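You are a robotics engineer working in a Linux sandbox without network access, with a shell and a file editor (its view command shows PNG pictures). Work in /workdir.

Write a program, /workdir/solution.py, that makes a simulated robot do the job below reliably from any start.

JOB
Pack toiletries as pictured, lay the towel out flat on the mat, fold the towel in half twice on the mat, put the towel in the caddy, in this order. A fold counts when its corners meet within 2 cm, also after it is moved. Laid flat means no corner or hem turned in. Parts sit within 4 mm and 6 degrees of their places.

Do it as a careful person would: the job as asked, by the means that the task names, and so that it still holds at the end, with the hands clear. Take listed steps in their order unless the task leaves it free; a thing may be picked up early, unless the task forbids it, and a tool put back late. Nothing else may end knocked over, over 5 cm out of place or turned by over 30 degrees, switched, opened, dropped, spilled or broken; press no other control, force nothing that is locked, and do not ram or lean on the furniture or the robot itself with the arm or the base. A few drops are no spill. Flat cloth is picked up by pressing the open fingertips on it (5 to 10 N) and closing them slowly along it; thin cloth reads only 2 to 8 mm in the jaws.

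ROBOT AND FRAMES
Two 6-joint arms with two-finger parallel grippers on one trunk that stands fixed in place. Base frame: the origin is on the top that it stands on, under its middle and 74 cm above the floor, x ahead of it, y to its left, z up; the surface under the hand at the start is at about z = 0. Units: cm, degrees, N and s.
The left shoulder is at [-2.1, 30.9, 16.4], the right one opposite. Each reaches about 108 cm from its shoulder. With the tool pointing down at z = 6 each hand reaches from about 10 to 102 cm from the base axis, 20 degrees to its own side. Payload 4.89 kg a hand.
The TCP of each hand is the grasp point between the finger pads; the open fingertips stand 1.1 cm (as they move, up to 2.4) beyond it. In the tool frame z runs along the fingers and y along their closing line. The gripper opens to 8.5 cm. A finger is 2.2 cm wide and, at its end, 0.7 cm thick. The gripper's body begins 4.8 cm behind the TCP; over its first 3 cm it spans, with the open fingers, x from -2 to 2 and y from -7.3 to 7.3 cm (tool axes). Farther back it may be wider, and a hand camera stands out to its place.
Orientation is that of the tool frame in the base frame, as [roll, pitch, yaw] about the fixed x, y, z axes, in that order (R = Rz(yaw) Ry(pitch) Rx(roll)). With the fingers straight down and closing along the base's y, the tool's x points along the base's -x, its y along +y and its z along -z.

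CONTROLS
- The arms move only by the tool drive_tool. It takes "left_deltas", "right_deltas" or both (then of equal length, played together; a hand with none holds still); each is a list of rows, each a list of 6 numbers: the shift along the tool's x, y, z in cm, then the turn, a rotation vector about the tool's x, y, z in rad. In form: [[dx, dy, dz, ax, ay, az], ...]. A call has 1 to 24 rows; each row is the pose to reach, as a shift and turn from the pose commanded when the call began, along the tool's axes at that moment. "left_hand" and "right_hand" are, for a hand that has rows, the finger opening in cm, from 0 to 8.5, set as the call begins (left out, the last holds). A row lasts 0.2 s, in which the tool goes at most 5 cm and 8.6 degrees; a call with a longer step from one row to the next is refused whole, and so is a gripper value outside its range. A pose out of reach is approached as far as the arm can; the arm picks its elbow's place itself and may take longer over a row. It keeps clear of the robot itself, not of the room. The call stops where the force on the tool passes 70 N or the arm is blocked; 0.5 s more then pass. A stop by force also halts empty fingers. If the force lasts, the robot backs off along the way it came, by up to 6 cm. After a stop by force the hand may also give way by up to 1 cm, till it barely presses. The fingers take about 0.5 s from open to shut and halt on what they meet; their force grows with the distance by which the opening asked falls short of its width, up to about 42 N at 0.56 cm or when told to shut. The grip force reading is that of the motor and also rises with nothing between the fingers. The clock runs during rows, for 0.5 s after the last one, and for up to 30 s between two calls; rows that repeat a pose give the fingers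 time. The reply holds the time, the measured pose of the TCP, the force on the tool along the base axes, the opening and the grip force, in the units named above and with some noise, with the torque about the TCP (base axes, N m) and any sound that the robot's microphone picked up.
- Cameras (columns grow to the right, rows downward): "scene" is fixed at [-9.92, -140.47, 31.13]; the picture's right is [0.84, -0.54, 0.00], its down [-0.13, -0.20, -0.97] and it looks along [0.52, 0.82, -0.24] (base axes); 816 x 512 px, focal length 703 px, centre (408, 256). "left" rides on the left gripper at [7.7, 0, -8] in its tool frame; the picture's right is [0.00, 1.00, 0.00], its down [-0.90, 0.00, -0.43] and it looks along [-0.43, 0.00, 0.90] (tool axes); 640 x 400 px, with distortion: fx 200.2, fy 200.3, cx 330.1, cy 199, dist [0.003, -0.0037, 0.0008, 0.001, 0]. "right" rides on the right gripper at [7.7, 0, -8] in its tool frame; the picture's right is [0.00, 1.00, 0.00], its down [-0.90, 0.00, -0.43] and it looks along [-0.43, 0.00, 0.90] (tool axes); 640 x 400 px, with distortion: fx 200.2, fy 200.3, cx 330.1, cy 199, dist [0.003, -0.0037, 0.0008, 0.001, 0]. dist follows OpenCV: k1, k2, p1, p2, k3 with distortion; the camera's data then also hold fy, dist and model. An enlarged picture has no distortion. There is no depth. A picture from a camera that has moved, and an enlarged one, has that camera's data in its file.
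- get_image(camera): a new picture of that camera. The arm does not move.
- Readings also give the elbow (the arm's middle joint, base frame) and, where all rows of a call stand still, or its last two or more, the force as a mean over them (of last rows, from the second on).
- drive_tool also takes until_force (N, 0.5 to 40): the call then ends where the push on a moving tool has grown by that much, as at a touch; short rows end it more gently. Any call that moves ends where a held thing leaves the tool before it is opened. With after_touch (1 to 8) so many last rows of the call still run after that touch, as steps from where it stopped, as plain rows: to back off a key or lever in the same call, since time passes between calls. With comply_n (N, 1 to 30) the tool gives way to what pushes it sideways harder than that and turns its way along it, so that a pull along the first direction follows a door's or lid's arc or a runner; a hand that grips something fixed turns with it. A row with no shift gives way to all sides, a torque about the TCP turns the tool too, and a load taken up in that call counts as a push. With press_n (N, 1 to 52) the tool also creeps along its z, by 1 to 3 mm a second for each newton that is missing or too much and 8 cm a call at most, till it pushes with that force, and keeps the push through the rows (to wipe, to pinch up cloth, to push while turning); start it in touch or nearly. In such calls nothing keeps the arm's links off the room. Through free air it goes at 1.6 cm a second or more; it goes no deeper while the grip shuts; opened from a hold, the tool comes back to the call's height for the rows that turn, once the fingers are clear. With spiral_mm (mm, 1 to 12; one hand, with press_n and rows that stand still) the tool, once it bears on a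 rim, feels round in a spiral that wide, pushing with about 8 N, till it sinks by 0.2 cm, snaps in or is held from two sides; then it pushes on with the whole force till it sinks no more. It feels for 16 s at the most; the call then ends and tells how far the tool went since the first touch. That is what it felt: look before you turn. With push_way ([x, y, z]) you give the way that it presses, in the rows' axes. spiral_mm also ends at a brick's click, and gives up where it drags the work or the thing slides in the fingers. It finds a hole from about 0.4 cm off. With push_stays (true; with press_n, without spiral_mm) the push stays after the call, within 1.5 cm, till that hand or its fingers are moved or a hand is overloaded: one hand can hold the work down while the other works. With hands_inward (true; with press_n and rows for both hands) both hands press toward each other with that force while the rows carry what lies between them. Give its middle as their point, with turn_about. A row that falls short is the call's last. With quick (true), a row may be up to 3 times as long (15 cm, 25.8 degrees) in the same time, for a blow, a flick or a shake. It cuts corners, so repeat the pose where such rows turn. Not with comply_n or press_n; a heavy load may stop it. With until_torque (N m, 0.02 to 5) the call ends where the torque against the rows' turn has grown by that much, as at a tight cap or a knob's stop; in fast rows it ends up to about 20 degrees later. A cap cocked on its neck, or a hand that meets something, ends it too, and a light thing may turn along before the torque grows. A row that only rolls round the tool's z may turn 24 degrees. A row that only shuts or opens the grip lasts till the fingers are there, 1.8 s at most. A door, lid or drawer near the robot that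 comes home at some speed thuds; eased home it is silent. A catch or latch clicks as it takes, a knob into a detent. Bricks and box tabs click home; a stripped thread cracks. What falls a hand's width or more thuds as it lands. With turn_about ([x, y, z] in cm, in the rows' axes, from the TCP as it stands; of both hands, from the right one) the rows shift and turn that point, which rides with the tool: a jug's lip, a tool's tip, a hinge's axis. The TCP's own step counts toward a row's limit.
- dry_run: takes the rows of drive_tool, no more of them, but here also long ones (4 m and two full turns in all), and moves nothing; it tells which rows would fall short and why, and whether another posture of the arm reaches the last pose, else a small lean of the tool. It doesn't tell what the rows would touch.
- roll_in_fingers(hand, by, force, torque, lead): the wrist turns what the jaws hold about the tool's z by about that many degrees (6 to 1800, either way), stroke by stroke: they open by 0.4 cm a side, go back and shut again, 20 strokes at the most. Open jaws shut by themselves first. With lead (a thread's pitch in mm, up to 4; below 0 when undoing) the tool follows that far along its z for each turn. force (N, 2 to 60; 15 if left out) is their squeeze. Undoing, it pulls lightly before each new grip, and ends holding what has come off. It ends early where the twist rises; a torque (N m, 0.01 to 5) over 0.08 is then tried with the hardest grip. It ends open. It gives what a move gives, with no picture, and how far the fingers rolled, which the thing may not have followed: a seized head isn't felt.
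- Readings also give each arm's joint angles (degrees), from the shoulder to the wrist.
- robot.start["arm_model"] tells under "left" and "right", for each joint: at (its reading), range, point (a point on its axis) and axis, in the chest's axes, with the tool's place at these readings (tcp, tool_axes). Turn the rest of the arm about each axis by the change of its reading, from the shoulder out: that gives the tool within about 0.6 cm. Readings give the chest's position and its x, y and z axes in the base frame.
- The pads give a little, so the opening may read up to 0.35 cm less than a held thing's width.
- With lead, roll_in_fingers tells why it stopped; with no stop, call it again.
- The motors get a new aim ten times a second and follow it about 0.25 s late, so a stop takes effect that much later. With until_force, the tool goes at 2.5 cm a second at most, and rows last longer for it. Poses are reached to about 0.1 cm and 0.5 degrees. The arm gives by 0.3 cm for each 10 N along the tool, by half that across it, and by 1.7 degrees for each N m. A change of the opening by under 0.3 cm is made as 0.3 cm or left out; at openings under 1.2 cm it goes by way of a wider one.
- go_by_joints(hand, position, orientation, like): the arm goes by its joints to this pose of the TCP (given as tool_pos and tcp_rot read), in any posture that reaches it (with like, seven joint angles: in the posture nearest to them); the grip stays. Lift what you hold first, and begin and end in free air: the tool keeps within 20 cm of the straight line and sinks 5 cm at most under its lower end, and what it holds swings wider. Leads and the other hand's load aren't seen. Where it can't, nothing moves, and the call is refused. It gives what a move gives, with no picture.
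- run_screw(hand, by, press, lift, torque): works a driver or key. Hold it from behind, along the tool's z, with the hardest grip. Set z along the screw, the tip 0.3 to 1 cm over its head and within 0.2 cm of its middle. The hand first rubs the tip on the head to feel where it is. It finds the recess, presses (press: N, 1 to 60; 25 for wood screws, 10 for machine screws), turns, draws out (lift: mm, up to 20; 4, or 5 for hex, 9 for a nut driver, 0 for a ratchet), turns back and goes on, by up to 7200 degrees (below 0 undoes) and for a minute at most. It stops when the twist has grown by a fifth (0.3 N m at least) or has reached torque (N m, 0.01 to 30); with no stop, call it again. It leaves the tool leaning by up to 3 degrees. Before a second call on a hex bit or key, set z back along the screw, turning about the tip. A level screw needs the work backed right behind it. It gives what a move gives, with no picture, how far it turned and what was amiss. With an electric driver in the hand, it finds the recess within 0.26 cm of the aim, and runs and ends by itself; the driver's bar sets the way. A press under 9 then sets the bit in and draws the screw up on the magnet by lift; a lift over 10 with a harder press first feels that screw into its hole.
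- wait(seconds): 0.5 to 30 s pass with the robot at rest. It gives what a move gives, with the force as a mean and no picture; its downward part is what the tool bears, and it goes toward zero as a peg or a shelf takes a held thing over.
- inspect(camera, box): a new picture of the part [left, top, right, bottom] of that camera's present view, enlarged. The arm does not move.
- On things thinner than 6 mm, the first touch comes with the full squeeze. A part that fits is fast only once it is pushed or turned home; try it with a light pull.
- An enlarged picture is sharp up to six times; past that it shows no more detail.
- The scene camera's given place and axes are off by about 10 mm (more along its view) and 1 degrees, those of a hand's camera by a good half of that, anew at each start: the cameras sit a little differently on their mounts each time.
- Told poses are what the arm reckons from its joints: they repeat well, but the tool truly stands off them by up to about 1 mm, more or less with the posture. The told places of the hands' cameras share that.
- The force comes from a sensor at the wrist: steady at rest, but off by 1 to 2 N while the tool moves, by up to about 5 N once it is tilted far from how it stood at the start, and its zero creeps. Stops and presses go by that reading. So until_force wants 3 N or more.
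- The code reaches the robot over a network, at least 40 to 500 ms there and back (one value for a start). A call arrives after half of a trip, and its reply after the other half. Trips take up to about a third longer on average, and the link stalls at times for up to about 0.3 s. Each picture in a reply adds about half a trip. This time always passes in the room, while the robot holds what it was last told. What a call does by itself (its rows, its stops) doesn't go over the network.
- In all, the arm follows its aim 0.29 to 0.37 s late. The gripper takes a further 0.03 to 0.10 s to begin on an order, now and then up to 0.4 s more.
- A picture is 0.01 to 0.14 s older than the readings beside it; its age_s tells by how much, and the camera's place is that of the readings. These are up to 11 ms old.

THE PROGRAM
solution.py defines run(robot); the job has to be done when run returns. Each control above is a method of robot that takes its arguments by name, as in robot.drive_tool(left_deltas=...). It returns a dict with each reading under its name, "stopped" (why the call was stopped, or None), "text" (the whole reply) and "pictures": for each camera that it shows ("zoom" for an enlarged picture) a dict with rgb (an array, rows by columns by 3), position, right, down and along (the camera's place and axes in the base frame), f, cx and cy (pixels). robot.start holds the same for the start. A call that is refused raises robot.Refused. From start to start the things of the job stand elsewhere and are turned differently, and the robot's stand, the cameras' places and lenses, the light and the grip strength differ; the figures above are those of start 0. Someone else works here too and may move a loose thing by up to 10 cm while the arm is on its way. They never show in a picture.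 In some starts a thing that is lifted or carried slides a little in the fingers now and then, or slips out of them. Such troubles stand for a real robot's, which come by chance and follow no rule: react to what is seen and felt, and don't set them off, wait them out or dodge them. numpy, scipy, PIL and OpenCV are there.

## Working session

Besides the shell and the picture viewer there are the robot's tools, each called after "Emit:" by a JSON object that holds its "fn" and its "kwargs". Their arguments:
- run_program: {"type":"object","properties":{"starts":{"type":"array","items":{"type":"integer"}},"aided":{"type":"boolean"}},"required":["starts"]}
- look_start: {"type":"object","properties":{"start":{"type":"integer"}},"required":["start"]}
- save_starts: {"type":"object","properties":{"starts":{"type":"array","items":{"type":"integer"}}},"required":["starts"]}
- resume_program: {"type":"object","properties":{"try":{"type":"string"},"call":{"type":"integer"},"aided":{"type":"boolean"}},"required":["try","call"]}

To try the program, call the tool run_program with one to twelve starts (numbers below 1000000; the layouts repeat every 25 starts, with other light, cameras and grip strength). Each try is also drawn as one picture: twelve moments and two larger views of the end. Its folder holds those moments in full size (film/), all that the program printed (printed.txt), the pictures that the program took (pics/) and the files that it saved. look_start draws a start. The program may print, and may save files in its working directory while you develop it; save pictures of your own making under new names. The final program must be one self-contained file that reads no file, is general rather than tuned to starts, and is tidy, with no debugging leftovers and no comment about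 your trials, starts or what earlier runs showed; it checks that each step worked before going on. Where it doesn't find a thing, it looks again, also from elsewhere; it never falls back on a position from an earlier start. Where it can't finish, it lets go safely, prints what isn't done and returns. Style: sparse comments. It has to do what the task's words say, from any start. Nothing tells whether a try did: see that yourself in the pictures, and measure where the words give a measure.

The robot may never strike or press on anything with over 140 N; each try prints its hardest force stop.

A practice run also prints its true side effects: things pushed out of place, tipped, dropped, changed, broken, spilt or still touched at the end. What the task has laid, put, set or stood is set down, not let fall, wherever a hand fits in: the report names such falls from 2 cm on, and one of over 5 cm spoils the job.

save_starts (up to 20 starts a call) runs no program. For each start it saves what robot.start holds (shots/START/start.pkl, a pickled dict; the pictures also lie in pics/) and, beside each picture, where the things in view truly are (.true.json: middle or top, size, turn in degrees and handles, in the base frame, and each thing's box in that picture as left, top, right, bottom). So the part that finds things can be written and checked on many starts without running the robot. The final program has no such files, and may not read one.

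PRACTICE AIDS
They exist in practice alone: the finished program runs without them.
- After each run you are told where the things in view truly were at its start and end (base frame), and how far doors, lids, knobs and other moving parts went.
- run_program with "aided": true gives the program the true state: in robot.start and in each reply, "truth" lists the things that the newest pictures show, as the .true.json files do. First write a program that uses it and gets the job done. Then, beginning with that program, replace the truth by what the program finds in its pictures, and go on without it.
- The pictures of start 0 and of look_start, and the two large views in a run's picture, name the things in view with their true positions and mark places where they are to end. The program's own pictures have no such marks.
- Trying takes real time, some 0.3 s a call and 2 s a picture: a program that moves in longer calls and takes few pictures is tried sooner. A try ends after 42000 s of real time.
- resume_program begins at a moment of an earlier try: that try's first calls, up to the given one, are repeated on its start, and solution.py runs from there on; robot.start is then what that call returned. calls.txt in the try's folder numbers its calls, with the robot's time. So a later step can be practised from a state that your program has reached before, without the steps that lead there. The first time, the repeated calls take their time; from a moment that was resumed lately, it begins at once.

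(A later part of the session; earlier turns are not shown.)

```bash
cd /workdir && cat src/b_vision.py src/c_pack.py
```

```text
# ---------------------------------------------------------------- things and how they are seen

@dataclass(frozen=True)
class Colour:
    """A sector of the plane of log(R/G) and log(B/G), and the channel mix that shows its edges."""
    hue: float
    spread: float
    least: float
    mix: tuple


BLUE = Colour(151, 24, 0.28, (-1, 0, 1))
GREEN = Colour(-146, 22, 0.17, (-0.6, 1, -0.4))
PINK = Colour(22, 24, 0.12, (0.55, -1, 0.45))
PURPLE = Colour(75, 31, 0.27, (0.5, -1, 0.5))
YELLOW = Colour(-82, 14, 0.5, (0.3, 0.7, -1))
TEAL = Colour(174, 13, 0.45, (-1, 1, 0))
WOOD = Colour(-55, 16, 0.2, (1, 0, -1))
GREY = Colour(115, 40, 0.0, (-1, 0, 1))


@dataclass(eq=False)
class Thing:
    """A rigid thing as convex pieces; its origin is under its middle, x along its length."""
    name: str
    colour: Colour
    shape: list

    @property
    def size(self):
        return np.vstack(self.shape).max(0) * (2, 2, 1)


@dataclass(eq=False)
class Part(Thing):
    """The fingertips take it grip_height above its foot; its seat is given in the caddy's frame."""
    grip_width: float
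    grip_height: float
    seat: tuple
    clicks: bool = False


CADDY = Thing("caddy", BLUE, [np.vstack([block(35, 19, 3.1, 3.1, 1.2), block(34.7, 18.7, 0.3, 0.3, 1.2)])])
MAT = Thing("mat", GREY, [block(40, 55, 0.2, 0.2, 1.5)])
DISH = Part("soap dish", GREEN, [block(8.6, 5.8, 0.75, 1.05), block(7.8, 5, 0.3, 1.65, 0.5)],
            5.2, 1.25, (12.72, 3.85, 0.4))
SOAP = Part("soap", PINK, [block(6.95, 4.15, 0.1, 2.4, 0.74, 0.74)], 4.2, 1.4, (12.72, 3.85, 0.8))
LID = Part("dish lid", GREEN, [block(8.62, 5.82, 0.1, 1.95)], 5.9, 0.85, (12.72, 3.85, 1.55), clicks=True)
BOTTLE = Part("shampoo", PURPLE, [block(4.34, 2.73, 0, 8.1, 0.57, 0.57), block(1.6, 1.6, 8, 9.1, 0.8)],
              2.8, 6.2, (12.7, -5.74, 0.4))
CAP = Part("shampoo cap", YELLOW, [block(2.54, 2.54, 0, 1.58, 1.27)], 2.6, 0.4, (12.7, -5.74, 8.8), clicks=True)
PARTS = (DISH, SOAP, LID, BOTTLE, CAP)

# How far a fit may stray from its guess: shifts and turns along the thing's own axes.
ON_LEVEL = (5, 5, 0, 0, 0, 30)
UPRIGHT = (5, 5, 1, 0, 0, 30)
ANYHOW = (2, 2, 2, 15, 15, 30)
SLID_DOWN = (0.02, 0.05, 1, 0, 0, 0)


class View:
    """One picture of a hand's camera."""

    def __init__(self, arm, picture):
        self.arm, self.rgb = arm, picture["rgb"].astype(np.float32)
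        self.focal, self.centre = picture["f"], np.array([picture["cx"], picture["cy"]]) - 0.5
        self.told = frame(*picture["position"])
        self.told[:3, :3] = np.transpose([picture["right"], picture["down"], picture["along"]])
        self.log = np.log(cv2.GaussianBlur(self.rgb, (0, 0), 0.8) + 6)
        red, blue = self.log[..., 0] - self.log[..., 1], self.log[..., 2] - self.log[..., 1]
        self.hue, self.saturation = np.degrees(np.arctan2(blue, red)), np.hypot(red, blue)
        self.neutral = (self.saturation < 0.3) & (red - blue < 0.24)
        self.hand = self.silhouette(hand_shape(arm.opening), arm.pose)
        self.masks = {}

    @property
    def camera(self):
        return self.told @ self.arm.mount

    def project(self, points):
        points = apply(inv(self.camera), points)
        return self.centre + self.focal * points[..., :2] / np.maximum(points[..., 2:], 0.5)

    def ground(self, pixels, z):
        """Where the rays through these pixels meet the level z."""
        camera = self.camera
        rays = (np.asarray(pixels) - self.centre) / self.focal @ camera[:3, :2].T + camera[:3, 2]
        return spot(camera) + rays * (z - camera[2, 3]) / np.minimum(rays[..., 2:], -0.05)

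    def sample(self, image, points):
        pixels = self.project(points)
        return map_coordinates(image, [pixels[..., 1], pixels[..., 0]], order=1, mode="nearest")

    def silhouette(self, shape, pose):
        mask = np.zeros(self.hue.shape, np.uint8)
        for piece in shape:
            pixels = self.project(apply(pose, piece)).round().astype(np.int32)
            cv2.fillPoly(mask, [cv2.convexHull(pixels)], 1)
        return mask

    def mask(self, colour):
        if colour not in self.masks:
            mask = (abs(wrap(self.hue - colour.hue)) < colour.spread) & (self.saturation > colour.least)
            if colour is GREY:
                table = np.median(np.append(self.log[self.mask(WOOD) > 0, 0], 5))
                mask = self.neutral & (self.log[..., 0] < table - 0.35)
            mask &= (self.log.max(2) > 3.7) & (self.hand == 0)
            self.masks[colour] = cv2.morphologyEx(mask.astype(np.uint8), cv2.MORPH_OPEN, np.ones((3, 3)))
        return self.masks[colour]

    def covering(self, thing):
        """Where other things may be in front of this one."""
        if thing is MAT:
            return cv2.morphologyEx(1 - (self.mask(GREY) | self.mask(WOOD)), cv2.MORPH_OPEN, np.ones((9, 9)))
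        return np.max([self.mask(colour) for colour in {GREEN, PURPLE, YELLOW} - {thing.colour}], 0)

    def blobs(self, colour):
        """Contour and area of each patch of a colour; the bottle's is closed over its label."""
        mask = self.mask(colour)
        if colour is PURPLE:
            mask = cv2.morphologyEx(mask, cv2.MORPH_CLOSE, np.ones((35, 35)))
        contours, _ = cv2.findContours(mask, cv2.RETR_EXTERNAL, cv2.CHAIN_APPROX_NONE)
        return [(contour[:, 0], cv2.drawContours(np.zeros_like(self.hand), [contour], 0, 1, -1))
                for contour in contours if len(contour) > 20]

    def sighting(self, thing, pose):
        """What the picture shows of a thing that stands about at this pose."""
        expected = self.silhouette(thing.shape, pose)
        return Sighting(self, thing, [(contour, area) for contour, area in self.blobs(thing.colour)
                                      if (area & expected).sum() > 0.25 * area.sum()])

    def candidates(self, thing):
        """A rough pose and a sighting for each patch on the table that has the thing's colour and size."""
        found = []
        for blob in self.blobs(thing.colour):
            points = self.ground(blob[0], min(thing.size[2], 3))[:, :2].astype(np.float32)
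            (x, y), sides, yaw = cv2.minAreaRect(points)
            if 5 < x < 56 and 0.4 * thing.size.min() < min(sides) and \
                    0.5 * thing.size[0] < max(sides) < 1.3 * norm(thing.size) + thing.size[2]:
                found.append((frame(x, y, 0, yaw + 90 * np.argmax(sides)), Sighting(self, thing, [blob])))
        return found


class Sighting:
    """The area and the free outline of one thing in one picture."""

    def __init__(self, view, thing, blobs):
        self.view, self.thing = view, thing
        self.area = sum((area for _, area in blobs), np.zeros_like(view.hand))
        self.hidden = view.hand | view.covering(thing)
        doubtful = cv2.dilate(self.hidden, np.ones((13, 13)), borderValue=1) | (1 - view.mask(thing.colour))
        channel = cv2.GaussianBlur(view.rgb @ np.float32(thing.colour.mix), (0, 0), 1)
        outline = [sharpened(contour, channel)[doubtful[contour[:, 1], contour[:, 0]] == 0]
                   for contour, _ in blobs]
        outline = np.vstack([np.zeros((0, 2)), *outline])
        self.outline = outline[::1 + len(outline) // 200]

    def gaps(self, pose):
        """Distances in pixels from the outline seen to that of the thing at this pose."""
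        hulls = [ConvexHull(self.view.project(apply(pose, piece))).equations for piece in self.thing.shape]
        return np.min([(self.outline @ hull[:, :2].T + hull[:, 2]).max(1) for hull in hulls], 0)

    def misfit(self, pose):
        return np.mean([*np.minimum(abs(self.gaps(pose)), 5), 5])

    def agreement(self, pose):
        expected, shown = self.view.silhouette(self.thing.shape, pose), self.hidden == 0
        return (expected & self.area)[shown].sum() / ((expected | self.area)[shown].sum() + 10)


def sharpened(contour, channel):
    """Moves each point of a contour across it to where the channel falls most steeply."""
    points = gaussian_filter1d(contour.astype(float), 1, axis=0, mode="wrap")
    outward = unit(gaussian_filter1d(points, 2.5, axis=0, order=1, mode="wrap")[:, ::-1] * (-1, 1))
    steps = np.arange(-4, 4.1, 0.25)
    probes = points[:, None] + steps[:, None] * outward[:, None]
    profiles = map_coordinates(channel, [probes[..., 1], probes[..., 0]], order=1, mode="nearest")
    fall = -gaussian_filter1d(profiles, 2, axis=1, order=1, mode="nearest")
    weights = np.maximum(fall - 0.6 * fall.max(1, keepdims=True), 0) + 1e-9
    return points + outward * (weights @ steps / weights.sum(1))[:, None]


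def solve(gaps, freedom):
    """The values, each within about its freedom, that close the gaps; stray gaps count little."""
    spread = np.diag(freedom)[np.flatnonzero(freedom)]
    shares = np.zeros(len(spread))
    for scale in (16, 8, 8, 4, 4, 2, 2, 1, 0.6, 0.6):
        now = gaps(shares @ spread)
        slopes = np.array([(gaps(shares @ spread + 1e-3 * step) - now) / 1e-3 for step in spread])
        weighted = slopes / (4 + 4 * (now / scale) ** 2)
        change = np.linalg.solve(weighted @ slopes.T + np.eye(len(spread)), weighted @ now + shares)
        shares -= change / max(1, abs(change).max())
    return shares @ spread


def fit(sightings, guess, freedom):
    def gaps(values):
        return np.concatenate([sighting.gaps(guess @ offset(values)) for sighting in sightings])

    return guess @ offset(solve(gaps, freedom))


def calibrate(arm, views, poses):
    """Finds how the camera sits on the hand from several views of the same things.

    Returns the things' poses and the gap, in pixels, that is left in the worst view.
    """
    sightings = [view.sighting(thing, pose) for view in views for thing, pose in poses.items()]
    sightings = [s for s in sightings if len(s.outline) > 20]
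    found = {}

    def gaps(values):
        arm.mount = offset(values)
        for k, thing in enumerate(poses, 1):
            found[thing] = poses[thing] @ offset(values[6 * k:])
        return np.concatenate([[0], *(s.gaps(found[s.thing]) for s in sightings)])

    gaps(solve(gaps, (0.7,) * 6 + ON_LEVEL * len(poses)))
    left = [[abs(s.gaps(found[s.thing])) for s in sightings if s.view is view] for view in views]
    return found, max(np.median(np.concatenate(each or [[np.inf]])) for each in left)


# ---------------------------------------------------------------- packing

def upper_frame(part, pose):
    """A frame in the part's middle, z along its most upright axis and y across a width that the
    jaws can take, and the part's size along that frame's axes."""
    up = np.argmax(abs(pose[2, :3]))
    across = next(axis for axis in (1, 0, 2) if axis != up and part.size[axis] < 7.5)
    y, z = pose[:3, across], pose[:3, up] * np.sign(pose[2, up])
    middle = pose @ frame(z=part.size[2] / 2)
    middle[:3, :3] = np.transpose([np.cross(y, z), y, z])
    return nearest_turn(middle, -45), part.size[[3 - up - across, across, up]]


def is_hollow(view, part, pose):
    """Tells an open side, with its shaded inner walls, from a plain top."""
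    middle, size = upper_frame(part, pose)
    steps = np.linspace(-1, 1, 24) * (0.32 if part is CAP else 0.43)
    grid = np.stack(np.meshgrid(steps, steps, [0.5]), -1)[:, :, 0] * size
    shade = view.sample(view.log[..., 1], apply(middle, grid))
    note("hollow", part.name, 100 * np.percentile(abs(shade - cv2.GaussianBlur(shade, (0, 0), 2)), 60))
    return np.percentile(abs(shade - cv2.GaussianBlur(shade, (0, 0), 2)), 60) > 0.025


def by_label(views, pose):
    """The bottle's pose, turned so that its label is on its -y side."""
    side, view = max(((apply(inv(pose), spot(view.camera))[1], view) for view in views), key=lambda s: abs(s[0]))
    face = [(x, 1.4 * np.sign(side), z) for x in (-1, 0, 1) for z in (3.2, 4, 4.8)]
    labelled = view.sample(view.mask(PURPLE), apply(pose, face)).mean() < 0.5
    return pose if labelled == (side < 0) else pose @ frame(yaw=180)


def posture(part, sightings, rough):
    """The pose that explains the sightings best: upright, else leaning or lying."""
    def misfit(pose):
        return np.mean([s.misfit(pose) + 3 * max(0, 0.9 - s.agreement(pose)) for s in sightings])

    upright = min((fit(sightings, rough @ frame(z=0.4, yaw=yaw), UPRIGHT) for yaw in (0, 90)), key=misfit)
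    note("upright", part.name, upright, misfit(upright))
    if misfit(upright) < 0.8:
        return upright
    guesses = [rough @ frame(0, 0, 2, yaw, *lean) @ frame(z=-part.size[2] / 2)
               for yaw in (0, 90, 180, 270) for lean in ((0, 0), (35, 0), (0, 35), (90, 0), (0, 90))]
    other = min((fit(sightings, guess, ANYHOW) for guess in guesses), key=misfit)
    note("other", other, tilt(other), misfit(other))
    if misfit(other) > 0.75 * misfit(upright) or abs(wrap(tilt(other), 180)) < {BOTTLE: 15, CAP: 45}.get(part, 4):
        return upright
    if part is CAP:
        half = frame(z=part.size[2] / 2)
        return frame(*spot(other @ half), bearing(other[:, 2]), 90) @ inv(half)
    return other


class Packer:
    """Puts the five parts into the caddy with one hand, in the leaflet's order."""

    LOOK_HEIGHT = 14.5
    CARRY_HEIGHT = 4.6

    def __init__(self, arm):
        self.arm = arm
        self.caddy = None
        self.poses = {}
        self.handled = set()

    def run(self):
        self.find_caddy()
        for part in PARTS:
            for _ in range(16):
                try:
                    self.pack(part)
                    break
                except Setback:
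                    note("SETBACK", where())
                    self.back_off()
            else:
                raise Unfinished(f"the {part.name} would not go into its place")

    def pack(self, part):
        sightings = self.find(part)
        if tilt(self.poses[part]) > 1:
            self.resettle(part)
            raise Setback
        self.place(part, self.pick(part, sightings))
        expect(self.is_seated(part, self.look_down_on(spot(self.seat(part)))))

    def back_off(self):
        if self.arm.opening > 1 and self.arm.reading("grip_force") > 8:
            self.put_down()
        self.arm.rise(max(1, self.LOOK_HEIGHT - self.arm.pose[2, 3]), step=2)

    def seat(self, part):
        return self.caddy @ frame(*part.seat, -90)

    # finding

    def find_caddy(self):
        """Finds the caddy, calibrates the hand's camera on it and notes where the parts stand."""
        arm = self.arm
        for y in (-45, -80, -15) * 2:
            arm.travel(tool(34, y, 40), 38)
            for guess, sighting in arm.look().candidates(CADDY):
                guess = fit([sighting], guess, ON_LEVEL)
                if sighting.agreement(guess) < 0.7:
                    continue
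                x, y, _ = spot(guess)
                views = []
                for pose in (tool(39, y + 12, 24), tool(40, y + 10, 22, -160), tool(x + 11, y, 14.5, -90)):
                    arm.travel(pose, 22)
                    views.append(arm.look(apply(pose, (8, 0, 20))))
                    guess = fit([views[-1].sighting(CADDY, guess)], guess, ON_LEVEL)
                found, gap = calibrate(arm, views, {CADDY: guess})
                note("calibrated", gap, found[CADDY])
                if gap < 0.6:
                    self.caddy = min((found[CADDY], found[CADDY] @ frame(yaw=180)), key=lambda pose: views[0].sample(
                        views[0].log[..., 2], apply(pose, [BOTTLE.seat]))[0])
                    for view in views[:2]:
                        self.notice(view, PARTS)
                    return
                arm.mount = np.eye(4)
        raise Unfinished("the caddy was not found")

    def follow_caddy(self, view):
        """Tells how far the caddy has moved since it was last seen."""
        before = self.caddy
        for _ in range(2):
            self.caddy = fit([view.sighting(CADDY, self.caddy)], self.caddy, ON_LEVEL)
        return norm(apply(before, DISH.seat) - apply(self.caddy, DISH.seat))

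    def notice(self, view, parts):
        """Keeps the places of those parts that the picture shows standing upright."""
        for part in parts:
            for rough, sighting in view.candidates(part):
                pose = max((fit([sighting], rough @ frame(z=0.4, yaw=yaw), ON_LEVEL) for yaw in (0, 90)),
                           key=sighting.agreement)
                if sighting.agreement(pose) > 0.75 and self.may_be(part, view, pose):
                    self.poses[part] = pose

    def may_be(self, part, view, pose):
        """The dish and its lid have one colour and size; once handled, either may have turned over."""
        if part.colour is not GREEN:
            return True
        if part not in self.handled:
            return is_hollow(view, part, pose) == (part is DISH)
        twin = self.poses.get(LID if part is DISH else DISH)
        return twin is None or apart(twin, pose) > 1 or is_hollow(view, part, pose) == (part is DISH)

    def look_down_on(self, point, aside=(0, 2)):
        x, y = np.clip(point[0] + aside[0], 31, 50), point[1] + aside[1] - CAMERA_OFFSET
        self.arm.travel(tool(x, y, self.LOOK_HEIGHT, -90))
        return self.arm.look(point)

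    def whereabouts(self, part):
        """Where the part was last seen, then where its colour shows from elsewhere."""
        if part in self.poses:
            yield self.poses[part]
        y = self.caddy[1, 3]
        for lookout in (tool(38, y + 6, 26, -90), tool(40, y + 18, 28), tool(39, y, 30), tool(39, y + 38, 30),
                        tool(34, y + 14, 30, -150)):
            self.arm.travel(lookout, opening=8.5)
            view = self.arm.look(apply(lookout, (8, 0, 20)))
            self.follow_caddy(view)
            yield from (rough for rough, _ in view.candidates(part))

    def find(self, part):
        """Measures the part's pose from two sides and returns the sightings."""
        for place in self.whereabouts(part):
            above = self.look_down_on(spot(place))
            for rough, first in sorted(above.candidates(part), key=lambda found: apart(found[0], place)):
                aside = self.look_down_on(spot(rough), (-7 if rough[0, 3] > 38 else 7, 9))
                for _, second in sorted(aside.candidates(part), key=lambda found: apart(found[0], rough))[:1]:
                    pose = posture(part, [first, second], rough)
                    if min(first.agreement(pose), second.agreement(pose)) < 0.6 or not self.may_be(part, above, pose):
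                        continue
                    if part is BOTTLE:
                        pose = by_label([above, aside], pose)
                    elif abs(tilt(pose) - 90) > 40:
                        right_side_up = part is SOAP or is_hollow(above, part, pose) == (part is DISH)
                        pose = pose if right_side_up == (tilt(pose) < 90) else pose @ frame(z=part.size[2], roll=180)
                    if PARTS.index(part) < PARTS.index(BOTTLE):
                        self.notice(aside, [BOTTLE])
                    self.poses[part] = pose
                    return [first, second]
        raise Unfinished(f"the {part.name} was not found")

    def is_seated(self, part, view):
        self.follow_caddy(view)
        seat = self.seat(part)
        seen = view.sighting(part, seat)
        pose = fit([seen], seat, ON_LEVEL)
        note("seated", part.name, spot(pose) - spot(seat), turn_between(seat, pose), seen.agreement(pose), seen.misfit(pose), self.caddy)
        return apart(pose, seat) < 0.4 and seen.agreement(pose) > 0.8 and \
            (part is CAP or norm(turn_between(seat, pose)) < 5)

    # handling

    def grasp(self, part):
        pose = nearest_turn(self.poses[part], -45)
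        x, y, z = spot(pose)
        tips = tool(x, y, z + part.grip_height, -90 if part is CAP else heading(pose))
        return self.arm.within_reach(tips) @ frame(z=-tip_reach(part.grip_width))

    def pick(self, part, sightings):
        """Takes hold of an upright part after a last close look; returns its pose in the tool frame."""
        arm = self.arm
        rise = part.size[2] - part.grip_height + 1.5
        hover = shifted(self.grasp(part), z=rise)
        arm.travel(at_height(hover, self.LOOK_HEIGHT), opening=part.grip_width + 1.6)
        expect(arm.move(hover, until_force=8))
        sightings = [*sightings, arm.look(spot(self.poses[part])).sighting(part, self.poses[part])]
        pose = fit(sightings, self.poses[part], UPRIGHT)
        note("close", pose, np.array([(s.misfit(pose), s.agreement(pose)) for s in sightings]))
        expect(apart(pose, self.poses[part]) < 0.5 and sightings[-1].agreement(pose) > 0.75)
        self.poses[part] = pose
        grasp = self.grasp(part)
        self.grip(part, part.grip_width, shifted(grasp, z=rise - 0.7), grasp)
        x, _, z = apply(inv(arm.pose), spot(pose))
        squared = nearest_turn(frame(*apply(arm.pose, (x, 0, z)), heading(arm.pose)),
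                               heading(pose if part is BOTTLE else arm.pose))
        return inv(arm.pose) @ squared

    def grip(self, part, width, *way):
        arm = self.arm
        self.handled.add(part)
        if not arm.move(*way, until_force=6) and apart(arm.pose, way[-1]) > 0.5:
            self.make_room(part)
            raise Setback
        arm.stay(2, opening=width - 0.7)
        if abs(arm.opening - width) > 0.5:
            arm.stay(opening=min(8.5, width + 2.5))
            raise Setback

    def make_room(self, part):
        """A finger has landed on something: slides the part away from that side by its top."""
        arm = self.arm
        arm.stay(4, press_n=6)
        moment, across = arm.reading("moment"), arm.pose[:2, 1]
        away = across * np.sign(across @ (moment[1], -moment[0]))
        note("blocked", moment, away)
        arm.rise(4, step=1)
        middle, size = upper_frame(part, self.poses[part])
        if size[2] < 5:
            top = arm.within_reach(tool(*apply(middle, (0, 0, size[2] / 2)), heading(arm.pose)))
            top = top @ frame(z=-tip_reach(0))
            arm.move(shifted(top, z=3), opening=0, until_force=6)
            arm.move(shifted(top, z=-2), step=0.4, until_force=4)
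            arm.move(shifted(arm.pose, *2.5 * away), step=0.4, press_n=3)

    def carry(self, part, held, goal, height):
        """Carries the part low over the table, on the robot's side of the standing bottle."""
        arm = self.arm
        start = arm.pose @ held
        stops = [at_height(start, max(height, start[2, 3] + 1.5)), at_height(goal, height)]
        if BOTTLE in self.poses and BOTTLE not in self.handled and not self.is_in_bay(start):
            lane = self.poses[BOTTLE][0, 3] - 9.5
            stops[1:1] = [shifted(pose, x=min(0, lane - pose[0, 3])) for pose in stops]
        stops.append(at_height(goal, max(height, goal[2, 3])))
        stops[1:] = map(arm.within_reach, stops[1:])
        arrived = arm.move(*(pose @ inv(held) for pose in stops), step=1.6)
        self.poses[part] = at_height(arm.pose @ held, 0.4)
        expect(arrived)

    def is_in_bay(self, pose):
        x, y, _ = apply(inv(self.caddy), spot(pose))
        return -17 < x < 7.5 and abs(y) < 9

    def put_down(self):
        arm = self.arm
        arm.move(at_height(arm.pose, 0), step=0.4, until_force=4)
        arm.stay(opening=min(8.5, arm.opening + 1.6))

    def resettle(self, part):
        """Lays a leaning or lying part in the empty towel bay; from there, turns it up by a quarter."""
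        arm, pose = self.arm, self.poses[part]
        middle, size = upper_frame(part, pose)
        goal = self.caddy @ frame(0.5, 3, 0.4 + size[2] / 2, -90)
        lean, height = 0, size[2] / 2 + (2 if self.is_in_bay(middle) and tilt(middle) < 8 else self.CARRY_HEIGHT)
        if part is CAP and tilt(pose) > 135:
            middle = frame(*spot(middle), -90)
        elif tilt(middle) < 12:
            middle = frame(*spot(middle), heading(middle))
        if part is BOTTLE and middle[:3, 0] @ pose[:3, 2] < -0.7:
            goal = goal @ frame(3, yaw=150)
        elif tilt(pose) > 60 and apart(middle, goal) < 2 and norm(turn_between(middle, goal)) < 20:
            goal = self.caddy @ frame(0.5, -5, 0.4 + size[0] / 2, -90, -90)
            lean, height = 52, norm(size[::2]) / 2 + 1.5
        depth = min(size[2] / 2 - (1.3 if lean else 0.6), 2)
        grasp = middle @ DOWN @ frame(0.3 * bool(lean), 0, depth, pitch=lean)
        grasp = (grasp if lean else arm.within_reach(grasp)) @ frame(z=-tip_reach(size[1]))
        note("resettle", part.name, middle, size, lean, goal)
        arm.travel(at_height(grasp, self.LOOK_HEIGHT), opening=min(8.5, size[1] + 2))
        self.grip(part, size[1], shifted(grasp, z=3), grasp)
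        self.carry(part, inv(arm.pose) @ middle, goal, height)
        self.put_down()
        arm.move(arm.pose @ frame(z=-5), step=1)

    def place(self, part, held):
        arm, clicks = self.arm, self.arm.rig.clicks
        above = max(self.CARRY_HEIGHT, part.seat[2] + 2.2) - part.seat[2]
        for _ in range(4):
            self.carry(part, held, self.seat(part) @ frame(0, -10, above), self.CARRY_HEIGHT)
            view = arm.look()
            if self.follow_caddy(view) < 1:
                break
        goal = self.seat(part) @ inv(self.slid(view, part, held))
        note("slid", spot(self.slid(view, part, held)) - spot(held), self.caddy)
        expect(arm.move(shifted(goal, z=above), step=1.6))
        arm.move(shifted(goal, z=-0.3), step=0.3, until_force=5)
        for way in ({}, {}, {"spiral_mm": 3}):
            expect(arm.reading("grip_force") > 8)
            arm.stay(6, press_n=12, **way)
            note("press", spot(arm.pose) - spot(goal))
            if arm.rig.clicks > clicks or arm.pose[2, 3] < goal[2, 3] + 0.3 or \
                    (arm.pose @ self.slid(arm.look(), part, held))[2, 3] < part.seat[2] + 0.25:
                break
        else:
            expect(arm.rise(2.5, step=0.5))
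            expect(arm.move(arm.within_reach(shifted(self.poses[part], z=above)) @ inv(held), step=1.6))
            raise Setback
        self.poses[part] = self.seat(part)
        arm.stay(opening=part.grip_width + 0.8)
        arm.rise(part.size[2] - part.grip_height + 2.5, step=2)
        if part.clicks and arm.rig.clicks == clicks:
            self.press_home(part)

    def slid(self, view, part, held):
        """The part's pose in the tool frame, as far as it has slid down between the fingers."""
        pose = self.arm.pose @ held
        sunk = pose[2, 3] - fit([view.sighting(part, pose)], pose, SLID_DOWN)[2, 3]
        return held @ frame(z=-sunk) if sunk > 0.25 else held

    def press_home(self, part):
        arm, clicks = self.arm, self.arm.rig.clicks
        top = self.seat(part) @ frame(z=part.size[2] + tip_reach(0)) @ DOWN
        arm.stay(opening=0)
        arm.move(shifted(top, z=0.8), shifted(top, z=-0.5), step=0.3, until_force=5)
        note("top", spot(arm.pose) - spot(top))
        expect(abs(arm.pose[2, 3] - top[2, 3] - 0.2) < 0.5)
        for force in (20, 35, 52, 52):
            arm.stay(4, press_n=force)
            note("push", spot(arm.pose) - spot(top))
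            if arm.rig.clicks > clicks:
                break
        home = arm.rig.clicks > clicks or arm.pose[2, 3] < top[2, 3] + 0.15
        arm.rise(4, step=2)
        expect(home)
```

```bash
cd /workdir && cat tmp/ids.py | cut -c1-300; echo ----; cat tmp/xl.py; echo ----; cat tmp/x10.py; echo ----; cat tmp/x12.py; echo ----; cat xb.sh; cat s2.py
```

```text
_IDS = {3: [58.83, -36.65, 33.85, 53.53, 16.82, 34.38], 75: [20.66, -92.88, 26.61, 47.45, -0.98, 28.99], 23: [64.99, -41.84, 32.33, 64.53, 18.35, 26.0], 8: [20.8, -91.77, 28.44, 47.44, -2.14, 28.2], 5: [50.55, -32.16, 32.12, 58.16, 15.77, 24.13], 17: [40.41, -51.33, 33.22, 46.6, -9.15, 32.61], 26: [
def start_id(robot):
    p = np.r_[robot.start['right_tool_pos'], robot.start['left_tool_pos']]
    return min(_IDS, key=lambda k: norm(p - _IDS[k]))
----
def TW(): return np.array(SPY.all['towel']['own_corners'])
def TRUE(name):
    return SPY.all.get(name) or [t for t in SPY.truth if t['name'] == name][0]
def begin(robot):
    for t in robot.start.get('truth') or []:
        if 'centre' in t: SPY.all[t['name']] = t
    return Rig(robot)
def SCENE(at, size=22):
    global _SP
    if '_SP' not in globals(): _SP = SPY.get_image(camera='scene')['pictures']['scene']
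    p = _SP
    d = np.array(at) - p['position']; z = d @ p['along']
    u, v = p['cx'] + p['f'] * (d @ p['right']) / z, p['cy'] + p['f'] * (d @ p['down']) / z
    H, W = p['rgb'].shape[:2]; w = min(W / 2, size * p['f'] / z); h = w * H / W
    u = np.clip(u, w, W - w); v = np.clip(v, h, H - h)
    r = SPY.inspect(camera='scene', box=[int(u - w), int(v - h), int(u + w), int(v + h)])
    pickle.dump(dict(pic=r['pictures']['zoom']), open(f'w{SPY.n:03d}_scene.pkl', 'wb'))
def go(rig, goals, step=4.0, **k):
    P = {a: a.path(*(g if isinstance(g, list) else [g]), step=step) for a, g in goals.items()}
    return rig.drive({a: p + p[-1:] for a, p in P.items()}, **k)
def pinch(rig, poses, opening, level=0.4, press=7):
    go(rig, {a: at_height(p, level + tip_reach(opening) + 1.5) for a, p in poses.items()}, step=2.5, opening=opening)
    for a in poses: a.move(shifted(a.pose, z=-3), step=0.4, until_force=4)
    rig.drive({a: [a.pose] * 2 for a in poses}, opening=0, press_n=press)
def axes():
    c = TW(); left = unit((c[0] + c[3] - c[1] - c[2]) * (1, 1, 0)); ahead = np.cross(left, (0, 0, 1)); return c, ahead, left, bearing(ahead)
def rub(arm, at, by, yaw=0, z=None, force=2, opening=0, tag='', level=0.6):
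    P = arm.within_reach(tool(*at[:2], level + 1 + tip_reach(opening), yaw)); before = TW()
    arm.travel(P, 7, opening=opening)
    if z is not None:
        arm.move(at_height(P, z + tip_reach(opening)), step=0.8)
        arm.move(shifted(at_height(P, z + tip_reach(opening)), *by[:2]), step=0.5)
    else:
        arm.move(shifted(arm.pose, z=-3), step=0.5, until_force=3)
        arm.move(shifted(arm.pose, *by[:2]), step=0.5 if norm(by) < 4 else 1.2, press_n=force)
    zz = arm.pose[2, 3] - tip_reach(opening); F = arm.reading('contact_force')
    arm.rise(3)
    note('RUB', tag, np.round(by[:2], 1), 'z', z, zz, 'F', force, F, 'moved', (TW() - before)[:, :2].round(1).tolist())
def park(arm, y):
    arm.travel(tool(36, max(y + 50, 45), 32) if arm.side > 0 else tool(40, min(y - 45, -45), 28), 26)
def setup(robot):
    rig = begin(robot); L, R = rig.left, rig.right
    rig.drive({arm: arm.path(tool(*arm.pose[:2, 3], 38)) for arm in (L, R)})
    y = [t for t in robot.start['truth'] if t['name'] == 'mat'][0]['top'][1]
    park(L, y); R.travel(tool(40, min(y - 45, -45), 28), 38)
    return rig, y
def ends(rig, insets, opening, dx=0, alpha=0, z=8):
    L, R = rig.left, rig.right; c, ahead, left, yaw = axes()
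    pts = {L: (c[0] + c[3]) / 2 - insets[0] * left, R: (c[1] + c[2]) / 2 + insets[1] * left}
    return {a: tool(*(pts[a] + dx * ahead)[:2], z, yaw - 90 * a.side + alpha) for a in (R, L)}
def flatten(rig, y):
    c, ahead, left, yaw = axes()
    P = ends(rig, (15, 2.5), 7)
    for a in P: a.travel(P[a], 24, opening=7)
    go(rig, {a: at_height(P[a], 3.4) for a in P})
    for a in P: a.move(shifted(a.pose, z=-3), step=0.4, until_force=3)
    M = frame(42, y) @ inv(frame(*c.mean(0)[:2], 0, yaw))
    go(rig, {a: M @ a.pose for a in P}, step=1.2, press_n=5)
    go(rig, {a: shifted(a.pose, z=5) for a in P})
    note('STAGE flat')
def hang_fold(rig, inset=3, opening=7, dx=0, alpha=0):
    c, ahead, left, yaw = axes()
    P = ends(rig, (inset, inset), opening); Q = ends(rig, (inset, inset), opening, dx, alpha)
    go(rig, Q, opening=opening)
    pinch(rig, Q, opening)
    go(rig, {a: shifted(a.pose, z=0.6) for a in P})
    go(rig, {a: at_height(P[a], 17.5) for a in P}, step=1.5)
    go(rig, {a: [at_height(shifted(P[a], *x * ahead), z) for x, z in ((-11, 17.5), (-9, 15), (-3, 10), (5, 4))] for a in P}, step=1.5)
    rig.drive({a: [a.pose] * 2 for a in P}, opening=8.5)
    go(rig, {a: shifted(a.pose, z=8) for a in P}, step=2.5)
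    note('STAGE once')
def hang_fold2(arm, dx=6, opening=7, dy=0, alpha=0, way=1, lean=0):
    c, ahead, left, yaw = axes()
    mid = c.mean(0) + dx * ahead + dy * left
    P = tool(*mid[:2], 9, yaw); Q = tool(*mid[:2], 9, yaw + alpha)
    arm.travel(Q, 12, opening=opening)
    pinch(arm.rig, {arm: Q}, opening, 1.0)
    arm.rise(0.6); arm.move(at_height(P, 26), step=1.5); note('STAGE hang')
    arm.move(*[turned(at_height(shifted(P, *way * x * left), z), -way * lean * k * ahead) for x, z, k in ((-13, 26, 0), (-10, 22, 0), (0, 14, .5), (11, 5, 1))], step=1.5)
    arm.look()
    arm.stay(2, opening=8.5 if not lean else 4)
    arm.move(shifted(arm.pose, *way * left * 4 * bool(lean) + (0, 0, 3)), shifted(arm.pose, z=10), step=1.5); note('STAGE twice')
def width(arm, ahead, left, level=1.0):
    v = arm.look(); m = v.mask(TEAL); yy, xx = np.nonzero(m); p = v.ground(np.c_[xx, yy], level) - spot(arm.pose)
    s = abs(p @ left - 1 * arm.side) < 3
    return np.percentile(p[s] @ ahead, [0.2, 99.8])
def held_fold(rig, inset=0.7, opening=5, side=2.5, extra=1.5, z=5.5, lean=0):
    c, ahead, left, yaw = axes(); L, R = rig.left, rig.right
    far = {L: 3, R: 2}; near = {L: 0, R: 1}
    P = {a: tool(*(c[far[a]] - inset * ahead - side * a.side * left)[:2], 6, yaw - 90 * a.side) for a in far}
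    go(rig, P, opening=opening); pinch(rig, P, opening)
    go(rig, {a: shifted(a.pose, z=0.6) for a in P})
    c = TW(); m = {a: 27.5 - (spot(a.pose) - c[near[a]]) @ ahead for a in P}; note('material', m[L], m[R])
    E = {a: c[near[a]] + (m[a] + extra) * ahead - side * a.side * left for a in P}
    rig.drive({a: [turned(p, -lean * left * (i + 1) / 20) for i, p in enumerate(arc(a.pose, frame(*E[a][:2], z), 6))] for a in P})
    note('WIDTH', width(L, ahead, left), width(R, ahead, left), 'dragged', (TW() - c)[:2, :2].round(1).tolist())
    rig.drive({a: [a.pose] for a in P}, opening=4)
    go(rig, {a: [at_height(shifted(a.pose, *-x * ahead), 4.5) for x in (2, 6)] for a in P}, step=1)
    go(rig, {a: shifted(a.pose, z=6) for a in P})
    go(rig, {a: shifted(P[a], -18, 0, 6) for a in P})
    note('STAGE once')
def held_fold2(arm, inset=3.6, opening=5, dx=5.5, extra=2.3, z=7.5, lean=0):
    c, ahead, left, yaw = axes(); rig = arm.rig
    end = min(c[0] @ left, c[3] @ left) * left + (c[0] + c[3]) / 2 @ ahead * ahead
    P = tool(*(end + dx * ahead - inset * left)[:2], 8, yaw)
    arm.travel(P, 12, opening=opening); pinch(rig, {arm: P}, opening, 1.0); arm.rise(0.6)
    c = TW(); o = (c[1] + c[2]) / 2; m = 44 - (spot(arm.pose) - o) @ left; note('material', m)
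    E = o + dx * ahead + (m + extra) * left
    rig.drive({arm: [turned(p, lean * ahead * (i + 1) / 20) for i, p in enumerate(arc(arm.pose, frame(*E[:2], z), 9))]})
    note('WIDTH', width(arm, left, ahead, 1.5), 'dragged', (TW() - c)[1:3, :2].round(1).tolist())
    arm.stay(opening=5); arm.look()
    arm.move(*[at_height(shifted(arm.pose, *-x * left), 5.6) for x in (3, 10)], step=1)
    arm.rise(8); note('STAGE twice')
def rel():
    c = TW(); return f'c1 {c[1]} rel {(c - c[1])[[0, 2, 3]].round(1).tolist()} max {max(norm((a - b)[:2]) for a in c for b in c):.1f}'
def tap(arm, way, across, beyond=0.3, opening=1.5, ks=(0, 1, 2, 3), inset=1.2):
    c = TW()[list(ks)] * (1, 1, 0); way = np.array(way, float); across = np.array(across, float)
    at = lambda s, z: arm.within_reach(tool(*(way * s + across * ((c @ across).max() + inset))[:2], z, bearing(way)))
    s0, s1 = (c @ way).min() - 2.6, (c @ way).max() - 1.1 + beyond
    z = 0.3 + tip_reach(opening)
    arm.travel(at(s0, z + 0.5), 8, opening=opening)
    arm.move(at(s0, z), at(s1, z), step=0.5); note('TAP in ', way, rel(), arm.reading('contact_force')); arm.look()
    arm.move(at(s1 - 2, z), step=0.7); note('TAP out', rel())
----
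def take(f, dx=6.8, dy=5.8, o=7):
    arm = f.rig.right
    f.overview(); f.park(f.rig.left)
    f.approach({arm: (*f.towel.corner(-1, -1) + (8, 6), 7)}, 0, o)
    x, y = f.look_closely(arm, (-1, -1)) + (dx, dy)
    f.pinch({arm: (x, y)}, 4, 0, o)
    f.move({arm: [(x, y + 1, 6), (x, y + 12, 22)]}, 0, 0, 2.5)
    note("STAGE hang")
    arm.travel(tool(40, f.packer.caddy[1, 3] + 22, 24))
    return arm, lambda x, z, lean: f.packer.caddy @ frame(x, -1, z, 0, lean) @ tool(0, 0, tip_reach(0), -90)
def REL(tag, rot=True):
    c = TW(); d = c - c[1]
    if rot: d = np.c_[-d[:, 1], d[:, 0], d[:, 2]]
    print('  # REL', tag, 'c0 %.1f %.1f %.1f | c2 %.1f %.1f | c3 %.1f %.1f' % (*d[0], *d[2, :2], *d[3, :2]), 'max %.1f' % max(norm((a - b)[:2]) for a in c for b in c), 'c1', c[1], 'top', SPY.all['towel']['top_z'], SPY.all['towel']['lies_open'], file=_log, flush=True)
def pat(f, x, y, o=6, force=6):
    arm = f.rig.right; P = lambda z: arm.within_reach(f.packer.caddy @ tool(x, y, z)) @ frame(z=-tip_reach(o))
    arm.move(P(6), opening=o); arm.move(P(3.5), P(0.5), step=0.5, until_force=force); arm.rise(4); REL(f'pat {x}')
----
def roof(f, dx=6.9, dy=9, o=7, press=7, down=5, scene=True):
    arm = f.rig.right
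    f.overview(); f.park(f.rig.left); REL('before', False)
    x, y = f.towel.corner(-1, -1) + (dx, dy)
    f.approach({arm: (x, y, 7)}, 90, o)
    f.touch({arm: (x, y)}, 2, 90, o)
    f.rig.drive({arm: [arm.pose] * 2}, opening=0, press_n=press); f.lift([arm], 0.6); REL(f'pinched {arm.opening}', False)
    f.move({arm: [(x, y, 16)]}, 90, 0, 2.5); REL('lifted', False)
    if scene: SCENE(spot(arm.pose) - (0, 0, 6), 18)
    B = lambda z, x=0, lean=0: f.packer.caddy @ frame(-4.7 + dy - 11.3 + x, 6.9 - dx, z, 0, lean) @ tool(0, 0, tip_reach(0), 0)
    arm.travel(B(16), 20); REL('over')
    if scene: SCENE(apply(f.packer.caddy, (-4, 0, 8)), 18)
    return arm, B
def finish(f, arm):
    arm.travel(f.packer.caddy @ tool(-8, 6, 9, -90)); arm.look(); REL('end')
def sweep(f, x, y, lean0=12, lean1=4, o0=2, force=4):
    arm = f.rig.right
    def P(o, lean, z):
        return f.packer.caddy @ frame(x, y, z, 0, lean) @ frame(-o / 2 - 0.35) @ tool(0, 0, tip_reach(o), -90)
    arm.move(P(o0, lean0, 7), opening=o0); arm.move(P(o0, lean0, 4), P(o0, lean0, 0.5), step=0.5, until_force=force)
    z = arm.pose[2, 3] - P(o0, lean0, 0)[2, 3]; REL(f'pin {z:.1f}')
    for o, lean in zip(np.linspace(o0, 8.5, 6)[1:], np.linspace(lean0, lean1, 6)[1:]):
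        arm.move(P(o, lean, z), opening=o)
    REL('swept'); SCENE(apply(f.packer.caddy, (-6, 0, 3)), 16)
    arm.rise(5); REL('up')
def SIDE(f, at, size=16, arm=None):
    arm = arm or f.rig.left
    x, y, z = apply(inv(arm.pose @ frame(CAMERA_OFFSET, 0, -8, pitch=-25.6)), at)
    w = size * 200 / z; h = w * 400 / 640
    u, v = np.clip(330 + 200 * y / z, w, 640 - w), np.clip(199 - 200 * x / z, h, 400 - h)
    r = SPY.inspect(camera=arm.name, box=[int(u - w), int(v - h), int(u + w), int(v + h)])
    p = dict(r['pictures']['zoom']); p['rgb'] = p['rgb'][::-1, ::-1].copy()
    pickle.dump(dict(pic=p), open(f'w{SPY.n:03d}_side.pkl', 'wb'))
def take_mat(f, dx=6.8, dy=5.8, o=7, turn=0):
    arm = f.rig.right
    f.overview(); REL('before', False)
    f.approach({arm: (*f.towel.corner(-1, -1) + (8, 6), 7)}, turn, o)
    x, y = f.look_closely(arm, (-1, -1)) + (dx, dy)
    f.pinch({arm: (x, y)}, 4, turn, o); REL(f'pinched {arm.opening}', False)
    f.move({arm: [(x, y + 1, 6), (x, y + 12, 22)]}, turn, 0, 2.5)
    my = f.mat[1, 3]; f.packer.caddy = frame(40, my - 5, -0.2)
    B = lambda x, z, lean: f.packer.caddy @ frame(x, -1, z, 0, lean) @ tool(0, 0, tip_reach(0), turn - 90)
    arm.travel(B(1, 20, 0), 20)
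    f.rig.left.travel(turned(tool(33, my + 19, 10, -90), (-45, 0, 0)), 24, opening=8.5)
    return arm, B, lambda z=5: SIDE(f, apply(f.packer.caddy, (-4, 6, z)), 15)
def fold2_setup(f, dx=6.9, dy=4.1, o=5):
    f.near, f.far = f.rig.left, f.rig.right; arm = f.near; f.overview(); towel = f.towel
    obs = f.far
    obs.travel(turned(tool(16, f.mat[1, 3] - 9, 10, 0), (0, -45, 0)), 24, opening=8.5)
    S = lambda y=-9, z=4: SIDE(f, apply(towel.base, (-6, y, z)), 15, obs)
    f.approach({arm: (*towel.corner(-1, 1) + (7, -4.2), 6)}, 0, o)
    grip = f.look_closely(arm, (-1, 1)) + (dx, -dy)
    f.pinch({arm: grip}, 2, 0, o)
    return arm, grip, S
def R2(tag):
    c = TW(); d = c - c[1]
    print('  # REL', tag, 'c0 %.1f %.1f %.1f | c2 %.1f %.1f | c3-c0 %.1f %.1f %.1f' % (*d[0], *d[2, :2], *(d[3] - d[0])), 'c1', c[1], 'top', SPY.all['towel']['top_z'], file=_log, flush=True)
----
#!/bin/bash
cd /workdir; ./build.sh "tmp/ids.py tmp/xl.py tmp/state.py tmp/x10.py tmp/x12.py tmp/x11.py"
import sys,glob,re,ast,numpy as np
f=lambda v:'(%.1f %.1f)'%tuple(v[:2])
for d in sorted(glob.glob('runs/%s_*'%sys.argv[1]),key=lambda s:int(s.split('start')[1])):
    out=[d.split('start')[1]+':']; prev=None
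    for l in open(d+'/log.txt'):
        m=re.match(r'(\d+) ',l)
        if m: n=m.group(1)
        if l.startswith('      = towel'): c=np.array(ast.literal_eval(l[l.index('[['):l.index(']]')+2])); top=l[l.index(']]')+2:].split()[0]
        s=None
        if '# STAGE once' in l: s=f'once {f(c[3]-c[0])}{f(c[2]-c[1])}'
        if re.search('# STAGE (twice|stowed)|REL end',l):
            e=c-c[1]
            if 'twice' not in l: e=np.c_[-e[:,1],e[:,0]]
            s=('twice' if 'twice' in l else 'END')+f' {f(e[0])}{f(e[2])}{f(e[3])} ={max(np.linalg.norm((a-b)[:2]) for a in c for b in c):.1f} t{top}'
        if '# STAGE flat' in l: out.append('f')
        if s and s!=prev: out.append(f'@{n} '+s); prev=s
        elif s: out.append('.')
        if re.search(r'^\d+ (pinch|stow)',l) and "'press_n'" in l: out.append('p'+re.search(r' o=(\S+)',l).group(1))
        if 'REL pinched' in l and ' at ' in l: out.append(re.search(r'at \[.*?\]',l).group(0))
        if 'REL hang' in l or 'STAGE hang' in l: out.append('dz%.1f'%(c[0,2]-c[1,2]))
        if 'SETBACK' in l or 'UNFINISHED' in l or 'Error' in l: out.append(l.strip()[:70])
        if 'STOP' in l and 'touch' not in l: out.append(f'STOP@{n}')
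        if 'out of reach' in l: out.append(f'REACH@{n}')
    print(*out)
```

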